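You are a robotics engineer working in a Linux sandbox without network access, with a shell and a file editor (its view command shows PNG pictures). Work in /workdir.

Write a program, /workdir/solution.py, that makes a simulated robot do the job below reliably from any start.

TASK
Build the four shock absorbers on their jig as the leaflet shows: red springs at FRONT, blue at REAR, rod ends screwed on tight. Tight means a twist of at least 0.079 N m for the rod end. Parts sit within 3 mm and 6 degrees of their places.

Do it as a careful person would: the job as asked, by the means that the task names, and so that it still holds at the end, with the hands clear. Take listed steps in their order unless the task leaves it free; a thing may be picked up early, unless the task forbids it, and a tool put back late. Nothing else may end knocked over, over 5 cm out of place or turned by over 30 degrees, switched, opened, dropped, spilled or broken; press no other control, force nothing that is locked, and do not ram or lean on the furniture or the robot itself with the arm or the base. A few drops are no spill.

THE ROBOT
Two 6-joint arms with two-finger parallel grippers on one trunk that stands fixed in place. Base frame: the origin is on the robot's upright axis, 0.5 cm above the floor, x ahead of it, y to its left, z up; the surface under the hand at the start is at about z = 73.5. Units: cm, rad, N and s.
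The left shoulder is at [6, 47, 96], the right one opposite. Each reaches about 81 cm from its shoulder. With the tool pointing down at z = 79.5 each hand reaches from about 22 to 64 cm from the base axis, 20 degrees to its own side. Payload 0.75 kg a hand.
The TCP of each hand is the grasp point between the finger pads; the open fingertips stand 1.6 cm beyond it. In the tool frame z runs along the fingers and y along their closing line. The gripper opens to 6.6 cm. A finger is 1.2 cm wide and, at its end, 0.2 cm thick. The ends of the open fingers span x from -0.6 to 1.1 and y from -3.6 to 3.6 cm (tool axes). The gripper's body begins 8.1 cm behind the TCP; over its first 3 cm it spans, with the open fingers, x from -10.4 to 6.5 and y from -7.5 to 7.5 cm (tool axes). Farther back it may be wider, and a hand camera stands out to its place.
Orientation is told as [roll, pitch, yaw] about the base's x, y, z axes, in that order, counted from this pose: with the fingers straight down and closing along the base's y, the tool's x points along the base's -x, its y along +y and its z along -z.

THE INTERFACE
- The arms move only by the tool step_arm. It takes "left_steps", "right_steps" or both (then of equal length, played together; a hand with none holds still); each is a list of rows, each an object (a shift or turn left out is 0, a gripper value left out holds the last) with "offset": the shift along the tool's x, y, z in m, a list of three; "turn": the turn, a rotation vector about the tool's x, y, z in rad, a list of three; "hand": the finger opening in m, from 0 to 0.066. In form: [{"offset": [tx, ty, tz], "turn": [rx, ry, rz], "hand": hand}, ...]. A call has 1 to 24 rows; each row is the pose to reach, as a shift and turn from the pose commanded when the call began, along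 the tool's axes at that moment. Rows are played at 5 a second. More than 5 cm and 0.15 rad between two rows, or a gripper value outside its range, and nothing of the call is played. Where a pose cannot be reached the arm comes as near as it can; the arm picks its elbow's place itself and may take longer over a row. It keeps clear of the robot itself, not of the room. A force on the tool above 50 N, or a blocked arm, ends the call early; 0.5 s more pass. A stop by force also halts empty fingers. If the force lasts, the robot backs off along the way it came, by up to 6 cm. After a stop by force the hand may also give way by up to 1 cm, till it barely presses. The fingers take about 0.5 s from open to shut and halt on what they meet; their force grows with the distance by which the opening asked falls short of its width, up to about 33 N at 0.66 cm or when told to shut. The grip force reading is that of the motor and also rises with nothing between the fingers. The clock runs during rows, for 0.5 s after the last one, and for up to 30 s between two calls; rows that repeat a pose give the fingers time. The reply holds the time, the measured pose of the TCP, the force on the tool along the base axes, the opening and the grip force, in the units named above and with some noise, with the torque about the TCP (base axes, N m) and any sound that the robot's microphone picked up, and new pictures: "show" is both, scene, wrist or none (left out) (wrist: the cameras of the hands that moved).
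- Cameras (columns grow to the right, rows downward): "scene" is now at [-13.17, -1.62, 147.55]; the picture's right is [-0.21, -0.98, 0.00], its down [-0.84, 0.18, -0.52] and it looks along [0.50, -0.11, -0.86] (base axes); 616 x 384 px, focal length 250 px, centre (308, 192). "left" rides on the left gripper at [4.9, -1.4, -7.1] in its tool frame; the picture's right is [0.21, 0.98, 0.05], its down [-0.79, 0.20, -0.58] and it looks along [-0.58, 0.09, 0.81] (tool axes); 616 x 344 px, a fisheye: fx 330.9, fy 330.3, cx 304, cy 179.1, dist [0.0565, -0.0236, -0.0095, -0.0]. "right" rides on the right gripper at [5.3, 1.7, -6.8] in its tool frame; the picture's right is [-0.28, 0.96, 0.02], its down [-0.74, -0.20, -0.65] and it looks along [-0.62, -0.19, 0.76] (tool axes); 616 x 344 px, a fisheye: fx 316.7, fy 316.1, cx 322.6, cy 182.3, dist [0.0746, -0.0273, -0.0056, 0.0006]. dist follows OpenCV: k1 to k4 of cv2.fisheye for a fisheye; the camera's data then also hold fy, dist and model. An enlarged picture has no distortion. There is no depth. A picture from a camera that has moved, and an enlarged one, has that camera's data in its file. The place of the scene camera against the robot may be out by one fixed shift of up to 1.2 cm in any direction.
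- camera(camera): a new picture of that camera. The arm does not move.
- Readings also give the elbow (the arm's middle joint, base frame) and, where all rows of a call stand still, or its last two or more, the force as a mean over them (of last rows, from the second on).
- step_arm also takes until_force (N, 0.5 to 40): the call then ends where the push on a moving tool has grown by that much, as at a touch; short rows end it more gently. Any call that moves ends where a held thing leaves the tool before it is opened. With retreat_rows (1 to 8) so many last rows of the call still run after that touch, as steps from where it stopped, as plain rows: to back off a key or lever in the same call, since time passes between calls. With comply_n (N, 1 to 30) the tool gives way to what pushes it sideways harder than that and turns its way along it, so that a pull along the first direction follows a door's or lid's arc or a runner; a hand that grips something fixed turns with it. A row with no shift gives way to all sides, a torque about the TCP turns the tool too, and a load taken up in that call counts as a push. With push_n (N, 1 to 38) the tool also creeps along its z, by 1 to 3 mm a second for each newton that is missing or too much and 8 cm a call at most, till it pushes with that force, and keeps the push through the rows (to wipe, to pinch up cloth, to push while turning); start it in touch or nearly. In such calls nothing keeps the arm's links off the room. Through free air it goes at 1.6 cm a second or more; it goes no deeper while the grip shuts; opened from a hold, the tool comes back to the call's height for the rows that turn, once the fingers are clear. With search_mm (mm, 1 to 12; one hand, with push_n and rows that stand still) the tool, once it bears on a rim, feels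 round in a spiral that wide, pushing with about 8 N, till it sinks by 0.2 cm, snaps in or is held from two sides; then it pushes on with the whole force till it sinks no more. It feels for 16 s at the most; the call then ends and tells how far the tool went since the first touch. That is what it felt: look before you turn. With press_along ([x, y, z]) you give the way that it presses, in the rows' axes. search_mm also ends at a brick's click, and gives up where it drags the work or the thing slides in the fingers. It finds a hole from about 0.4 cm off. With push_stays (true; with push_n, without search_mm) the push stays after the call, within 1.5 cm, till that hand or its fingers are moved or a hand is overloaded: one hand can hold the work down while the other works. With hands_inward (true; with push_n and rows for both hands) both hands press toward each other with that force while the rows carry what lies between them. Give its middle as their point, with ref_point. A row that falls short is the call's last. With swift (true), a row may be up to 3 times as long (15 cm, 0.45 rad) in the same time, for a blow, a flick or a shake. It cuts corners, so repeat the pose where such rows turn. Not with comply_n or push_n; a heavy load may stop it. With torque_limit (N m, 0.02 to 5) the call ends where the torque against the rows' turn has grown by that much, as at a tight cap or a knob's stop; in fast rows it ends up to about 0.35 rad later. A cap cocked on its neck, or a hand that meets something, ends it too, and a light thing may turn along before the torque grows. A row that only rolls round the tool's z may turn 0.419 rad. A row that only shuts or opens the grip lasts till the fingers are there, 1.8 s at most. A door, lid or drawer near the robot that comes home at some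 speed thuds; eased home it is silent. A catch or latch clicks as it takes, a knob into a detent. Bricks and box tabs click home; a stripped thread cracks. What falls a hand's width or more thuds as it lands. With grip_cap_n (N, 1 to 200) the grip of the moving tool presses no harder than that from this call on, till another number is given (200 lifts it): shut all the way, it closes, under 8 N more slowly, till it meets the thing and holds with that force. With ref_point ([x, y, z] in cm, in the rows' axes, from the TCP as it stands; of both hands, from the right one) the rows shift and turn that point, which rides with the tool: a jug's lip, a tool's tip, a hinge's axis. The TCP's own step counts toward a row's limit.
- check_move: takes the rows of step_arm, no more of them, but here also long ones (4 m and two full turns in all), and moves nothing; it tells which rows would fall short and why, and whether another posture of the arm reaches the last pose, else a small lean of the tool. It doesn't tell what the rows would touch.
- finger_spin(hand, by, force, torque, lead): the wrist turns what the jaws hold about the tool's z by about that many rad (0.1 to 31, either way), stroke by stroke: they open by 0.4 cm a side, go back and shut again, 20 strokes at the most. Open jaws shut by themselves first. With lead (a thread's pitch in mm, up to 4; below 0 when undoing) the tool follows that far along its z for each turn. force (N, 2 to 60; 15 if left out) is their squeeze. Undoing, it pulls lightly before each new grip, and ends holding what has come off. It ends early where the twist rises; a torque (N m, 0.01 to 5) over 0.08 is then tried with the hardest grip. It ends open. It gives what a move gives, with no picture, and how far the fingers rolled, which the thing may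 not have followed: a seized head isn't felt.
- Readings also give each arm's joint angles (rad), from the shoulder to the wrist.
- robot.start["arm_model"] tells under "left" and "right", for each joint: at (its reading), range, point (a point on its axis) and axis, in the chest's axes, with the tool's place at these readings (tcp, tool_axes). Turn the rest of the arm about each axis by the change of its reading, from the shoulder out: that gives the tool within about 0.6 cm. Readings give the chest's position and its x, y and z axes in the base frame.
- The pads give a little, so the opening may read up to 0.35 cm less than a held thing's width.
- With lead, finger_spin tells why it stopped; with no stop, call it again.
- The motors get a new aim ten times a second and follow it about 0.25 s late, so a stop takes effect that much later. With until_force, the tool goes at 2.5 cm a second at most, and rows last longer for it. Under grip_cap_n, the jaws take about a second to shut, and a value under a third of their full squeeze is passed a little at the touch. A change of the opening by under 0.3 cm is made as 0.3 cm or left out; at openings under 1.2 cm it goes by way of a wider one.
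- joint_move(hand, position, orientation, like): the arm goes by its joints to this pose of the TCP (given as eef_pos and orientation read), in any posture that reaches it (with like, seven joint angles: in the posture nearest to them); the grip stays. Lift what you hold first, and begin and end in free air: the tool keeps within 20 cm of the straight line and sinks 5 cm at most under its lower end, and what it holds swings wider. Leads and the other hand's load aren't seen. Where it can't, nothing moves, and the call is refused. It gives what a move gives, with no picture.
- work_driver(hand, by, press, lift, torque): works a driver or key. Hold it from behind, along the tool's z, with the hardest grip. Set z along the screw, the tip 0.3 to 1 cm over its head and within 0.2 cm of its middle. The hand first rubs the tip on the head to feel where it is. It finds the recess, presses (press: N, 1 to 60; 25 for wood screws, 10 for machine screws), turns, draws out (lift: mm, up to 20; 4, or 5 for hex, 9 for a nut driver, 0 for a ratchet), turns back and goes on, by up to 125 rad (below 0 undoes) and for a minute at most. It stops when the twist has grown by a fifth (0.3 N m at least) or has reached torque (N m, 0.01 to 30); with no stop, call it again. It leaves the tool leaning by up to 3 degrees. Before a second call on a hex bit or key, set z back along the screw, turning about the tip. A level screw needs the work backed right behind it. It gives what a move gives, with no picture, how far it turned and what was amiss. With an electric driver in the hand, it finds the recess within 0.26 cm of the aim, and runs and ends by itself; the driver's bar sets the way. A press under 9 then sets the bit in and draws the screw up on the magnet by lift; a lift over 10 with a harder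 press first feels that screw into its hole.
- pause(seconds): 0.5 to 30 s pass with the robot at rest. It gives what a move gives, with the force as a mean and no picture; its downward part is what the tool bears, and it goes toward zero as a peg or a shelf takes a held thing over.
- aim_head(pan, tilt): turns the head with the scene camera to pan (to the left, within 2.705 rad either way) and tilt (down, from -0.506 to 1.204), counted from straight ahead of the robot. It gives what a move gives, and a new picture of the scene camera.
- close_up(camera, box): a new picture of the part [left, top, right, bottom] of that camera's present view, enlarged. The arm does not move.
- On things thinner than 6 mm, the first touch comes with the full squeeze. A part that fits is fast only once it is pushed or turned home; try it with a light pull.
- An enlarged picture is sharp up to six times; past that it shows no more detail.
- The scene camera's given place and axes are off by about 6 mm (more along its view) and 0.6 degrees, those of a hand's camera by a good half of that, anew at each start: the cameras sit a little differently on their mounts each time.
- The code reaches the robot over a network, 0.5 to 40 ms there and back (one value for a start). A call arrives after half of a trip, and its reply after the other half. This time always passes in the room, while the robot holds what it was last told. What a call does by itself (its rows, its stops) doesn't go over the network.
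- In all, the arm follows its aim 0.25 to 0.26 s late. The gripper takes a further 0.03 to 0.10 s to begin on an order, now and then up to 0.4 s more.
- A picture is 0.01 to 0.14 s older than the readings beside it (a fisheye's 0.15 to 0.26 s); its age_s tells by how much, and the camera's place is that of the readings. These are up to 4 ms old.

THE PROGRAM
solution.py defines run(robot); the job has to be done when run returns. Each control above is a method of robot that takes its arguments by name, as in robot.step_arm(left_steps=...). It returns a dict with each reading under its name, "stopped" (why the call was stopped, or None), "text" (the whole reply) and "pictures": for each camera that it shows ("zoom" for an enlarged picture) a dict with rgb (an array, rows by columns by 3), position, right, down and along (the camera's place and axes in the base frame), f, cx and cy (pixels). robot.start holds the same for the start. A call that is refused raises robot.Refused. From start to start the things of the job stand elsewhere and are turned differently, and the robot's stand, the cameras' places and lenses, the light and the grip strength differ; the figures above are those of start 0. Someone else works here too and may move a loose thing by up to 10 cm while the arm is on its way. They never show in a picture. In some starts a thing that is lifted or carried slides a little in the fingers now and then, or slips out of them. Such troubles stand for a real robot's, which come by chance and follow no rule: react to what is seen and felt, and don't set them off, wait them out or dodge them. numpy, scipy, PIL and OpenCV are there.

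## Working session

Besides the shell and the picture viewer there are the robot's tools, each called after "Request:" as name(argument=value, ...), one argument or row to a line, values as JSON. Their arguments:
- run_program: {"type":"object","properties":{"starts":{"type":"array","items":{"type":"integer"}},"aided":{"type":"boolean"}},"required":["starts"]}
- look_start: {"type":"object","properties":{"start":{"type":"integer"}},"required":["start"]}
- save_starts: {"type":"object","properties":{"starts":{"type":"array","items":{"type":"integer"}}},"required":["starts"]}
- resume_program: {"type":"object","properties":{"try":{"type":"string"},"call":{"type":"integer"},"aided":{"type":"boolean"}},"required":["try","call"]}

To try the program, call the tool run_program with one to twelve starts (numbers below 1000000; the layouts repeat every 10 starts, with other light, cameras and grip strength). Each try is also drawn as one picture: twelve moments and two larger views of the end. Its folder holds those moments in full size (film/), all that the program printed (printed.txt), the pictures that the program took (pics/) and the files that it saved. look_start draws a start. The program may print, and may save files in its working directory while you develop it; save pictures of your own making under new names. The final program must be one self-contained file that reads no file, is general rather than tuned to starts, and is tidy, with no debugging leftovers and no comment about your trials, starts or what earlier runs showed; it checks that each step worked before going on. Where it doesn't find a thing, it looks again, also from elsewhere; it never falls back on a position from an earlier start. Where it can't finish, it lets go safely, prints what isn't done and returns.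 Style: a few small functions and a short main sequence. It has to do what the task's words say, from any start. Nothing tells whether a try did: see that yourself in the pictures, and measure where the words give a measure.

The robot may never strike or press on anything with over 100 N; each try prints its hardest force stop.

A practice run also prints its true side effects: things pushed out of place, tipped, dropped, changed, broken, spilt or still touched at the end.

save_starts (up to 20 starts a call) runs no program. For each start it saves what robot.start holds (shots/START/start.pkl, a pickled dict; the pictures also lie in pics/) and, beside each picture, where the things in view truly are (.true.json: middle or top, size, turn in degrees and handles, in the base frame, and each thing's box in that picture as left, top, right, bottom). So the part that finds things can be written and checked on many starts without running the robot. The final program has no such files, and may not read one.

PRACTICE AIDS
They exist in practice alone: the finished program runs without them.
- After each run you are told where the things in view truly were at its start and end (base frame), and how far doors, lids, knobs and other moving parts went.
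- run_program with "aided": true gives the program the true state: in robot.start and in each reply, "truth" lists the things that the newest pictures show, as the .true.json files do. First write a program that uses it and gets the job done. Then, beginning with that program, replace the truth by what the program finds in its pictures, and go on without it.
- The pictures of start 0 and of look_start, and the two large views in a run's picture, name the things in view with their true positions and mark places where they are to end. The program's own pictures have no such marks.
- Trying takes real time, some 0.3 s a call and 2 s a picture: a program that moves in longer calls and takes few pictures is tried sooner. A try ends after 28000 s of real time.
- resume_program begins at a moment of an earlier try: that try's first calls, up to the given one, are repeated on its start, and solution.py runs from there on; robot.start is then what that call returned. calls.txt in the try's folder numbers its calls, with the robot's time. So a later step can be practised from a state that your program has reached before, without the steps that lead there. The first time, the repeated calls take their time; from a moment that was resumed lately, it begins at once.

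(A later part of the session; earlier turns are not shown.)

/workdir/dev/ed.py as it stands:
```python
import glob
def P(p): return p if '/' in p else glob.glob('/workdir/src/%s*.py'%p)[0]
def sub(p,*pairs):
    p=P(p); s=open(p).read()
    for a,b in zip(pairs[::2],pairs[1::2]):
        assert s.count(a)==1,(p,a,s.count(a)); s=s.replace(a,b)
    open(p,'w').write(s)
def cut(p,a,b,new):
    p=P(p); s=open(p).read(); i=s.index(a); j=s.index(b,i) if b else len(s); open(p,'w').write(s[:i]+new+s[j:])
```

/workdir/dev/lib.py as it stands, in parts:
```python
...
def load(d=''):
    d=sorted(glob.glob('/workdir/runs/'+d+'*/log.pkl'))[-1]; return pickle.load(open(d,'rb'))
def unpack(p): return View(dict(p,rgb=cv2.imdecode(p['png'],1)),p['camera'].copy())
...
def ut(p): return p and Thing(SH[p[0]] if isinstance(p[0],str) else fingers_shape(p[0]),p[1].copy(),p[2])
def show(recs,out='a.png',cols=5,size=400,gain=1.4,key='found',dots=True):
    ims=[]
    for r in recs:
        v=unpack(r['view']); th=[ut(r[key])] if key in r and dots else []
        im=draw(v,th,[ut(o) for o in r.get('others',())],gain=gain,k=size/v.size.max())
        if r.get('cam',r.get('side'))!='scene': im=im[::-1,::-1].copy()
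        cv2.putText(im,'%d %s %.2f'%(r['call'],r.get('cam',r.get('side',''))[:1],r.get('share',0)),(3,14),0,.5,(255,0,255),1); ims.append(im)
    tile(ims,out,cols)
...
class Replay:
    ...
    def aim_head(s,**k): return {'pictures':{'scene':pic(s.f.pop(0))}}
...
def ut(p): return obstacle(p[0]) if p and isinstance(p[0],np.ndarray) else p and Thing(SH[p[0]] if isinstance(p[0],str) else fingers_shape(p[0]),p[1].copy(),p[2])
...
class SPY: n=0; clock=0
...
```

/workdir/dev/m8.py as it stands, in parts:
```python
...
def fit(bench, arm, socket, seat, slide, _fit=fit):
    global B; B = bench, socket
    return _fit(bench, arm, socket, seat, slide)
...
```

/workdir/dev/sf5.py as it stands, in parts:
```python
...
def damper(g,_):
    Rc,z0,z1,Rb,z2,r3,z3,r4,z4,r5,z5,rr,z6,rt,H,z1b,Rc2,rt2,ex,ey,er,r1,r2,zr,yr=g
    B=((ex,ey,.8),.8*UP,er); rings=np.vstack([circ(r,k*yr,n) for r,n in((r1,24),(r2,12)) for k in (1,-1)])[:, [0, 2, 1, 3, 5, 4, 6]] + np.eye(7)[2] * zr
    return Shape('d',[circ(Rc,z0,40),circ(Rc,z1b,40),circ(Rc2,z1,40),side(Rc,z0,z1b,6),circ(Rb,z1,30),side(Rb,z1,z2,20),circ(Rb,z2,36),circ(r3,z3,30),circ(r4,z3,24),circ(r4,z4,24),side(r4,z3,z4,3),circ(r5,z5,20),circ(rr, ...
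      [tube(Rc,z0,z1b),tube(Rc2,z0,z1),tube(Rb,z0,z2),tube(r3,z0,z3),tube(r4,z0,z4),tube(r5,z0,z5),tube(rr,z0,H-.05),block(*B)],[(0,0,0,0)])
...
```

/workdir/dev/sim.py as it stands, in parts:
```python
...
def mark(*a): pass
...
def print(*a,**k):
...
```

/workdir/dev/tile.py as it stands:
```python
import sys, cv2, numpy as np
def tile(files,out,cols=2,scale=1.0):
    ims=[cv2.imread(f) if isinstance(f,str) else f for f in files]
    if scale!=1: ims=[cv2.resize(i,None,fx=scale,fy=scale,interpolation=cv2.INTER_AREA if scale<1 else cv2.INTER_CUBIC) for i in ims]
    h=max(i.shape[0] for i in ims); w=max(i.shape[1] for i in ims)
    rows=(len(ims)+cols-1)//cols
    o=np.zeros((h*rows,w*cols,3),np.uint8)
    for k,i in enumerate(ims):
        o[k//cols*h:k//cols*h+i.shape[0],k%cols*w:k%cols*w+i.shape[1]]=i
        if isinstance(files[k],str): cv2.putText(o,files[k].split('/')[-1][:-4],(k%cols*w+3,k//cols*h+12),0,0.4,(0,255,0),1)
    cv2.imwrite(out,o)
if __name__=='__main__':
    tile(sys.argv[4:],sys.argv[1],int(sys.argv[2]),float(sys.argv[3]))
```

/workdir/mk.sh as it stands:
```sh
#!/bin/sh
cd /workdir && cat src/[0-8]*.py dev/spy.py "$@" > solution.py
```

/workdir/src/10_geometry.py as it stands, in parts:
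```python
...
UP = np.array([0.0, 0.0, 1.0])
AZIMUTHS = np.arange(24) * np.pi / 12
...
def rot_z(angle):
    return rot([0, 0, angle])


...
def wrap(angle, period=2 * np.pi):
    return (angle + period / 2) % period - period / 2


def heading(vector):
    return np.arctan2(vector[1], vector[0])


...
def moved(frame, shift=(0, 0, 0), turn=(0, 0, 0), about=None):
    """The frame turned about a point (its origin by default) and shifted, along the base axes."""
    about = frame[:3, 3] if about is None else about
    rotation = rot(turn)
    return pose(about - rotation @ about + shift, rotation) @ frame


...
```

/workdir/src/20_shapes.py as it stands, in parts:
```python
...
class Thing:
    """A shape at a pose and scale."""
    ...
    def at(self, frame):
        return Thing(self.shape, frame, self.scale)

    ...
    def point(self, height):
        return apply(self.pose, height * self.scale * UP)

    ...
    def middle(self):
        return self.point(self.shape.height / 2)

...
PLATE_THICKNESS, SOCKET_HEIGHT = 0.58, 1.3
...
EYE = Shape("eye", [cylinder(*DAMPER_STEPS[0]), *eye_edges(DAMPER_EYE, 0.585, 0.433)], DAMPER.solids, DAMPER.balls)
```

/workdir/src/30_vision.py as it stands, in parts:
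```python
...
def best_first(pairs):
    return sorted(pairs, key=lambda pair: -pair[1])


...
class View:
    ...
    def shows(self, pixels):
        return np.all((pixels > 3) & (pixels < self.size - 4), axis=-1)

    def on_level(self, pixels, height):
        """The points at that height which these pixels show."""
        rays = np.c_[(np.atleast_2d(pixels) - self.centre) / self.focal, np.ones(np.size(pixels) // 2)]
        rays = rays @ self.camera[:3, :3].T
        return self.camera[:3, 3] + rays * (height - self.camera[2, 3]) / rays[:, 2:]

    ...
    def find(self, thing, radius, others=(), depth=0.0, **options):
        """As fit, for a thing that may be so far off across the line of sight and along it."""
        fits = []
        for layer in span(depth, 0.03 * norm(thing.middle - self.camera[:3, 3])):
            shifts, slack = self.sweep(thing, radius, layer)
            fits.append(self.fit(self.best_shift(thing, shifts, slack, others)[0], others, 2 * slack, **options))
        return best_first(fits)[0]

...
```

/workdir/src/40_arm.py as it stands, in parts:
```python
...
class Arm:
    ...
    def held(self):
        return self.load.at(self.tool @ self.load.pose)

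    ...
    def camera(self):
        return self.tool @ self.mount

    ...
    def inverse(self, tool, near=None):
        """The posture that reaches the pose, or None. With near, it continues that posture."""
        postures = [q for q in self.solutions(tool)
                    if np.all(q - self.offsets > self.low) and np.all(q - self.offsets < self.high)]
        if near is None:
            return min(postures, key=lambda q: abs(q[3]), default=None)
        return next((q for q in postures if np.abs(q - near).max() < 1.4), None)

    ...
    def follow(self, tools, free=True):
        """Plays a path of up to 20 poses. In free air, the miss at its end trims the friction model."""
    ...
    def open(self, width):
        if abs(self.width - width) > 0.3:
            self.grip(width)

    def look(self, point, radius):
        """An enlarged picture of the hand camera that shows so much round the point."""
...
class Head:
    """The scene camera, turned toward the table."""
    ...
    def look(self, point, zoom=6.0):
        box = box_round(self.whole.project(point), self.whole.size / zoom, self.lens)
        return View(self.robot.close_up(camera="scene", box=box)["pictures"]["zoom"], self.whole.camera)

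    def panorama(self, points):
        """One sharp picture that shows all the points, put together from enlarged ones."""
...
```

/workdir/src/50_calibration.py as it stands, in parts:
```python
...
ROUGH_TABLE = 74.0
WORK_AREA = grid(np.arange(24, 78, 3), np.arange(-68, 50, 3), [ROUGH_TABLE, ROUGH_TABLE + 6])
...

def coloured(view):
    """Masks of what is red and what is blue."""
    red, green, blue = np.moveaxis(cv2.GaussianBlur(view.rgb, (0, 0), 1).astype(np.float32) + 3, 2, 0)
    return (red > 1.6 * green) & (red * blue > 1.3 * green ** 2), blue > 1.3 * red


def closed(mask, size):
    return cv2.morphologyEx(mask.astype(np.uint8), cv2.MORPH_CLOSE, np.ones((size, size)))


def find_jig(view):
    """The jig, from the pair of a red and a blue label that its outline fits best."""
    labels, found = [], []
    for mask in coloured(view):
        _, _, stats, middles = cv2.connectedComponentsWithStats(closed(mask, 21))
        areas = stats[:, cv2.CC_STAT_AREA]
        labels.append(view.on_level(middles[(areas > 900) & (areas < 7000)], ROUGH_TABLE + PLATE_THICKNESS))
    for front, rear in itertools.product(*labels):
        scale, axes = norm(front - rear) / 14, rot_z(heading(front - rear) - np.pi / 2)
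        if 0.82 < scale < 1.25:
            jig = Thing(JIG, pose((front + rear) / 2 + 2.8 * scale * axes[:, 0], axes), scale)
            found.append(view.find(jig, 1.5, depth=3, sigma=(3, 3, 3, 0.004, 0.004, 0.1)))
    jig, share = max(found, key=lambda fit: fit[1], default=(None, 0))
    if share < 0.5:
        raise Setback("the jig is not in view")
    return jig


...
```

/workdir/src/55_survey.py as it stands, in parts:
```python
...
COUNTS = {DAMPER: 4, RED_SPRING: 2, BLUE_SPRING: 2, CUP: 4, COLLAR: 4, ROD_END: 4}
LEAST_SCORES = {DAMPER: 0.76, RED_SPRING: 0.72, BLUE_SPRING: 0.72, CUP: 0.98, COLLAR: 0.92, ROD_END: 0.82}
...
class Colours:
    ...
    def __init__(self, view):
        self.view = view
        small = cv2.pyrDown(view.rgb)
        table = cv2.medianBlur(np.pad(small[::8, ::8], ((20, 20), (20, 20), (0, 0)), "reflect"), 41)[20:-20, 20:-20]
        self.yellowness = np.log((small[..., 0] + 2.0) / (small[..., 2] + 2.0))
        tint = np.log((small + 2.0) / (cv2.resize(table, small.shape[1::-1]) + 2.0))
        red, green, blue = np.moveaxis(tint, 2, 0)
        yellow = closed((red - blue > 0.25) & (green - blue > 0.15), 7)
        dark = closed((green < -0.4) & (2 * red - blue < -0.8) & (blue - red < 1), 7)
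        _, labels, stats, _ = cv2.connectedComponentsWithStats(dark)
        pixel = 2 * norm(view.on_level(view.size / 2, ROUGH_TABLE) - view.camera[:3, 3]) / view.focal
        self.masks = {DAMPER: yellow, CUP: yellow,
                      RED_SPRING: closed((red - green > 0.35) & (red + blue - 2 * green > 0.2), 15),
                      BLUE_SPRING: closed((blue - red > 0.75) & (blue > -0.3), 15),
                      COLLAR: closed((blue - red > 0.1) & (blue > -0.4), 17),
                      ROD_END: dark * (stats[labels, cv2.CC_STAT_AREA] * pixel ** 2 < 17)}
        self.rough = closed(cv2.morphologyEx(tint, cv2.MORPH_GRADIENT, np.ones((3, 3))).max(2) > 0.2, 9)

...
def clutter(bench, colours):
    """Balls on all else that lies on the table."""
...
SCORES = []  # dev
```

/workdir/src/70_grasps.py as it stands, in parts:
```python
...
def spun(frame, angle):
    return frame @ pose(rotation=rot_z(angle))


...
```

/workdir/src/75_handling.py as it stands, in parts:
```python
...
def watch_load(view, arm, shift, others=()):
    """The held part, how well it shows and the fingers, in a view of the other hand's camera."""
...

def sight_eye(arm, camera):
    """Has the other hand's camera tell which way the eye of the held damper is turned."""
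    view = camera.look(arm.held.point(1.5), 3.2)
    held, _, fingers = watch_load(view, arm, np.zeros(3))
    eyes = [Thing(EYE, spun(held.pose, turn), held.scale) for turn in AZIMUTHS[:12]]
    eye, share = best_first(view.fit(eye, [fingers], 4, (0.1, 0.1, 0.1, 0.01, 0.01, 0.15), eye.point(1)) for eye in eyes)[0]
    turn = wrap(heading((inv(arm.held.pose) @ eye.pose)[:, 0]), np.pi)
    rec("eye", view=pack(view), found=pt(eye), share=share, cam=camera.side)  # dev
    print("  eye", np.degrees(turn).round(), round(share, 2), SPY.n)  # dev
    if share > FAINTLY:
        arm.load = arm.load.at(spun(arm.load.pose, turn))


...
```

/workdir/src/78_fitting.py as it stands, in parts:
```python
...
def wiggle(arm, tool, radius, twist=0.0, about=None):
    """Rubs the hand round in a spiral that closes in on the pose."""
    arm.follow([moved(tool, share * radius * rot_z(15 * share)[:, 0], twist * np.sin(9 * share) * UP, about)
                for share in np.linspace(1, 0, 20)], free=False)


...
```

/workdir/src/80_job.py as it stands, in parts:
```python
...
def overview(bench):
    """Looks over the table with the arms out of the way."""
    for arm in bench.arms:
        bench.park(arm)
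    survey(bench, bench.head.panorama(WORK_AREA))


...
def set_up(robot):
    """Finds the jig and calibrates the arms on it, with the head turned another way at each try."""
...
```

```bash
cd /workdir/dev; python3 - <<'EOF'
from ed import *
cut('50','def coloured','def closed','''def tints(view):
    """At half size, the logarithms of red, green and blue against those of the table round about."""
    small = cv2.pyrDown(view.rgb)
    table = cv2.medianBlur(np.pad(small[::8, ::8], ((20, 20), (20, 20), (0, 0)), "reflect"), 41)[20:-20, 20:-20]
    return np.moveaxis(np.log((small + 2.0) / (cv2.resize(table, small.shape[1::-1]) + 2.0)), 2, 0)


''')
sub('50','''    labels, found = [], []
    for mask in coloured(view):
        _, _, stats, middles = cv2.connectedComponentsWithStats(closed(mask, 21))
        areas = stats[:, cv2.CC_STAT_AREA]
        labels.append(view.on_level(middles[(areas > 900) & (areas < 7000)], ROUGH_TABLE + PLATE_THICKNESS))
''','''    (red, green, blue), labels, found = tints(view), [], []
    for mask in red - green > 0.28, (blue - red > 0.75) & (blue > -0.5):
        _, _, stats, middles = cv2.connectedComponentsWithStats(closed(mask, 11))
        areas = stats[:, cv2.CC_STAT_AREA]
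        labels.append(view.on_level(2 * middles[(areas > 200) & (areas < 1800)], ROUGH_TABLE + PLATE_THICKNESS))
''')
cut('55','        self.view = view\n','        yellow = closed','''        self.view, small, (red, green, blue) = view, cv2.pyrDown(view.rgb) + 2.0, tints(view)
        self.yellowness = np.log(small[..., 0] / small[..., 2])
''')
sub('55','''        self.rough = closed(cv2.morphologyEx(tint, cv2.MORPH_GRADIENT, np.ones((3, 3))).max(2) > 0.2, 9)''','''        steps = cv2.morphologyEx(np.dstack([red, green, blue]), cv2.MORPH_GRADIENT, np.ones((3, 3)))
        self.rough = closed(steps.max(2) > 0.2, 9)''')
EOF
grep -n coloured ../src/*; cat > t3.py <<'EOF'
from lib import *
import os
seen={}
for d in sorted(glob.glob('/workdir/runs/*'),reverse=True):
    s=int(d.split('start')[-1]); n=os.path.basename(d)
    if s in seen or n<'025': continue
    try: v=Head(Replay(n),0).panorama(WORK_AREA)
    except Exception as e: continue
    seen[s]=n
    try: jig=find_jig(v); print(s,'%.2f %.2f'%(v.fit(jig,reach=2)[1],jig.scale),end='; ')
    except Setback: print(s,'FAIL',end='; ')
EOF
timeout 500 python3 t3.py
cat > m9.py <<'EOF'
LIMIT=500; IDLE=200
def main(robot):
    b = set_up(robot)
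    if b:
        mark(b, 'set'); overview(b); mark(b, '')
        T = {}
        for _, _, ts in SPY.seen:
            for t in ts: T[tuple(t['centre'])] = t['name']
        sc = dict(SCORES); out = []; low = {}
        for c, name in T.items():
            shape = next((s for s in COUNTS if all(w in name for w in s.name.split())), None)
            if shape:
                p = [p for p in b.loose if p.shape is shape and norm(p.middle - c) < 3.5]
                if not p: out.append('MISS %s %s %s' % (shape.name, c, [round(s, 2) for p, s in SCORES if p.shape is shape and norm(p.middle - c) < 3.5]))
        for p in b.loose:
            if not any(norm(p.middle - c) < 3.5 and p.shape.name.split()[0] in n for c, n in T.items()): out.append('EXTRA %s %s %.2f' % (p.shape.name, p.middle.round(), sc[p]))
        print('!', len(b.loose), len(b.strips), len(b.clutter.balls), np.array([min([sc[p] for p in b.loose if p.shape is s] + [9]) - LEAST_SCORES[s] for s in COUNTS]), *out)
    robot.aim_head(pan=2.6, tilt=-.4)
EOF
cd ..; ./mk.sh dev/m9.py
```

```text
19 0.90 0.98; 18 0.83 0.97; 16 0.89 0.92; 12 0.85 0.93; 15 0.89 0.97; 13 0.87 0.94; 10 0.86 0.98; 49 0.86 0.99; 48 0.90 0.98; 46 0.85 0.92; 41 0.88 0.99; 51 0.84 0.98; 44 0.85 1.08; 3 0.87 0.94; 47 0.86 1.06; 42 0.87 0.95; 45 0.87 0.99; 0 0.89 0.98; 5 0.88 0.99; 9 0.83 0.99; 
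```

```bash
cd /workdir/dev; grep -h "  eye" ../runs/04[0-9]*/log.txt ../runs/036*/log.txt | awk '{n++; if ($3<0.55) l++} END {print n, l}'; cat > t4.py <<'EOF'
from lib import *
import os,re
rs=[]
for d in sorted(glob.glob('/workdir/runs/04*')):
    L=[l.split() for l in open(d+'/log.txt') if l.startswith('  eye') or l.startswith('fetch damper')]
    bad=[(a,b) for a,b in zip(L,L[1:]) if a[0]==b[0]=='eye' and abs(float(b[1]))>20]
    if bad:
        R,_=load(os.path.basename(d))
        for a,b in bad:
            print(os.path.basename(d),a[1:],b[1:]); rs+=[r for r in R if r['tag']=='eye' and r['call'] in (int(a[3]),int(b[3]))]
pickle.dump(rs,open('eyes.pkl','wb')); show(rs[:18],cols=6,size=300)
EOF
timeout 500 python3 t4.py
```

```text
238 10
040_start44 ['-56.0', '0.39', '183'] ['80.0', '0.88', '213']
041_start46 ['-1.0', '0.67', '227'] ['67.0', '0.79', '256']
042_start48 ['5.0', '0.54', '311'] ['24.0', '0.83', '336']
043_start41 ['21.0', '0.59', '267'] ['-42.0', '0.79', '273']
043_start46 ['-0.0', '0.38', '261'] ['-76.0', '0.86', '309']
044_start41 ['6.0', '0.53', '523'] ['-27.0', '0.89', '530']
044_start48 ['85.0', '0.47', '355'] ['-54.0', '0.83', '379']
046_start41 ['-89.0', '0.53', '371'] ['64.0', '0.67', '376']
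046_start46 ['-17.0', '0.15', '225'] ['74.0', '0.81', '300']
```

View /workdir/dev/a.png

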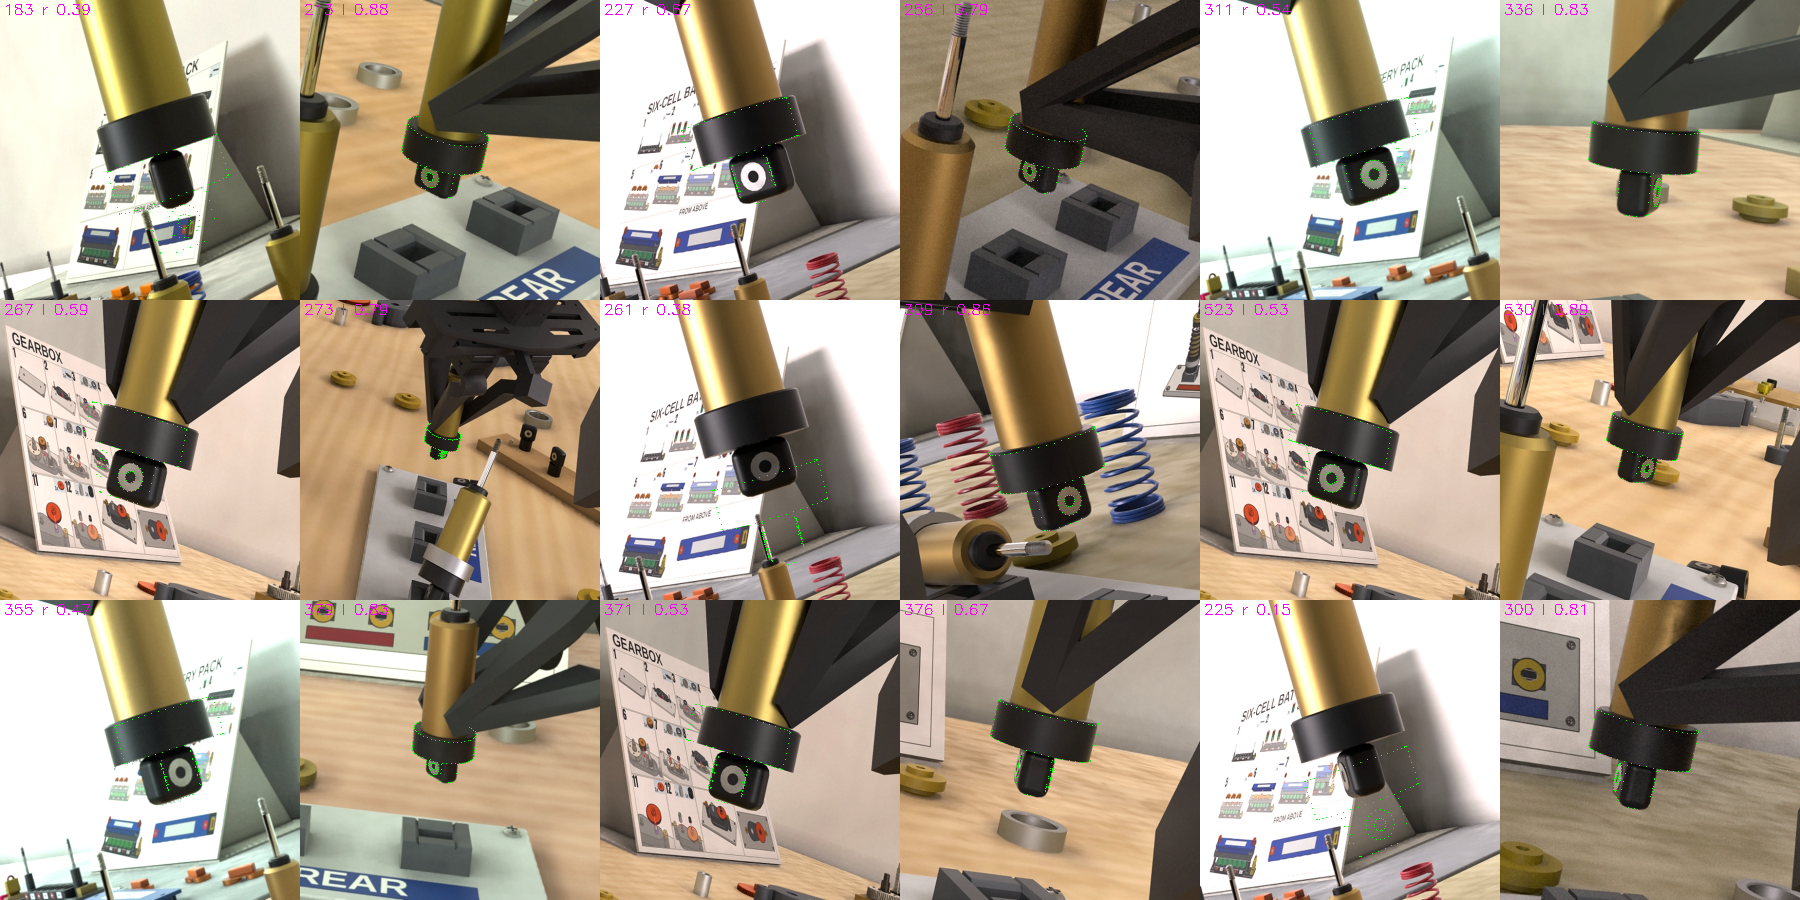

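```bash
cd /workdir/dev; python3 - <<'EOF'
from ed import *
cut('75','def sight_eye','    turn = wrap(heading','''def find_eye(view, damper, others):
    """The damper's eye, whichever way it is turned, and how well it shows."""
    eye, sigma = Thing(EYE, damper.pose, damper.scale), (0.5, 0.5, 0.5, 0.02, 0.02, 0.15)
    eye, _ = best_first(view.find(eye.at(spun(eye.pose, turn)), 2, others, 0.6, sigma=sigma) for turn in AZIMUTHS[:12:4])[0]
    return best_first(view.fit(eye.at(spun(eye.pose, turn)), others, 5, sigma) for turn in AZIMUTHS[:12])[0]


def sight_eye(arm, camera):
    """Has the other hand's camera tell which way the eye of the held damper is turned."""
    view = camera.look(arm.held.point(1.5), 3.2)
    _, _, fingers = watch_load(view, arm, np.zeros(3))
    eye, share = find_eye(view, arm.held, [fingers])
''')
sub('78','''    arm.follow([moved(tool, share * radius * rot_z(15 * share)[:, 0], twist * np.sin(9 * share) * UP, about)
                for share in np.linspace(1, 0, 20)], free=False)''','''    spiral = [moved(tool, share * radius * rot_z(15 * share)[:, 0], twist * np.sin(9 * share) * UP, about)
              for share in np.linspace(1, 0.05, 19)]
    arm.follow([*(frame for frame in spiral if arm.inverse(frame, arm.posture) is not None), tool], free=False)''')
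EOF
cat > t5.py <<'EOF'
from lib import *
rs=pickle.load(open('eyes.pkl','rb'))
for a,b in zip(rs[::2],rs[1::2]):
    for r in a,b:
        t0=time.time(); e=ut(r['found']); f,s=find_eye(unpack(r['view']),e,[])
        print('%4d %.2f->%.2f %4.0f %.1fs'%(r['call'],r['share'],s,np.degrees(wrap(heading((inv(e.pose)@f.pose)[:,0]),np.pi)),time.time()-t0),end=' | ')
    print()
EOF
timeout 500 python3 t5.py
```

```text
 183 0.39->0.68   87 0.6s |  213 0.88->0.86   -0 0.5s | 
 227 0.67->0.78   58 0.6s |  256 0.79->0.74   -0 0.5s | 
 311 0.54->0.81   30 0.5s |  336 0.83->0.82   -0 0.6s | 
 267 0.59->0.81  -44 0.5s |  273 0.79->0.84   -0 0.4s | 
 261 0.38->0.76  -89 0.6s |  309 0.86->0.87   -0 0.6s | 
 523 0.53->0.82  -27 0.5s |  530 0.89->0.89   -0 0.5s | 
 355 0.47->0.77  -54 0.6s |  379 0.83->0.83    0 0.5s | 
 371 0.53->0.84   67 0.5s |  376 0.67->0.69   -0 0.5s | 
 225 0.15->0.69   88 0.6s |  300 0.81->0.81   -0 0.6s | 
```

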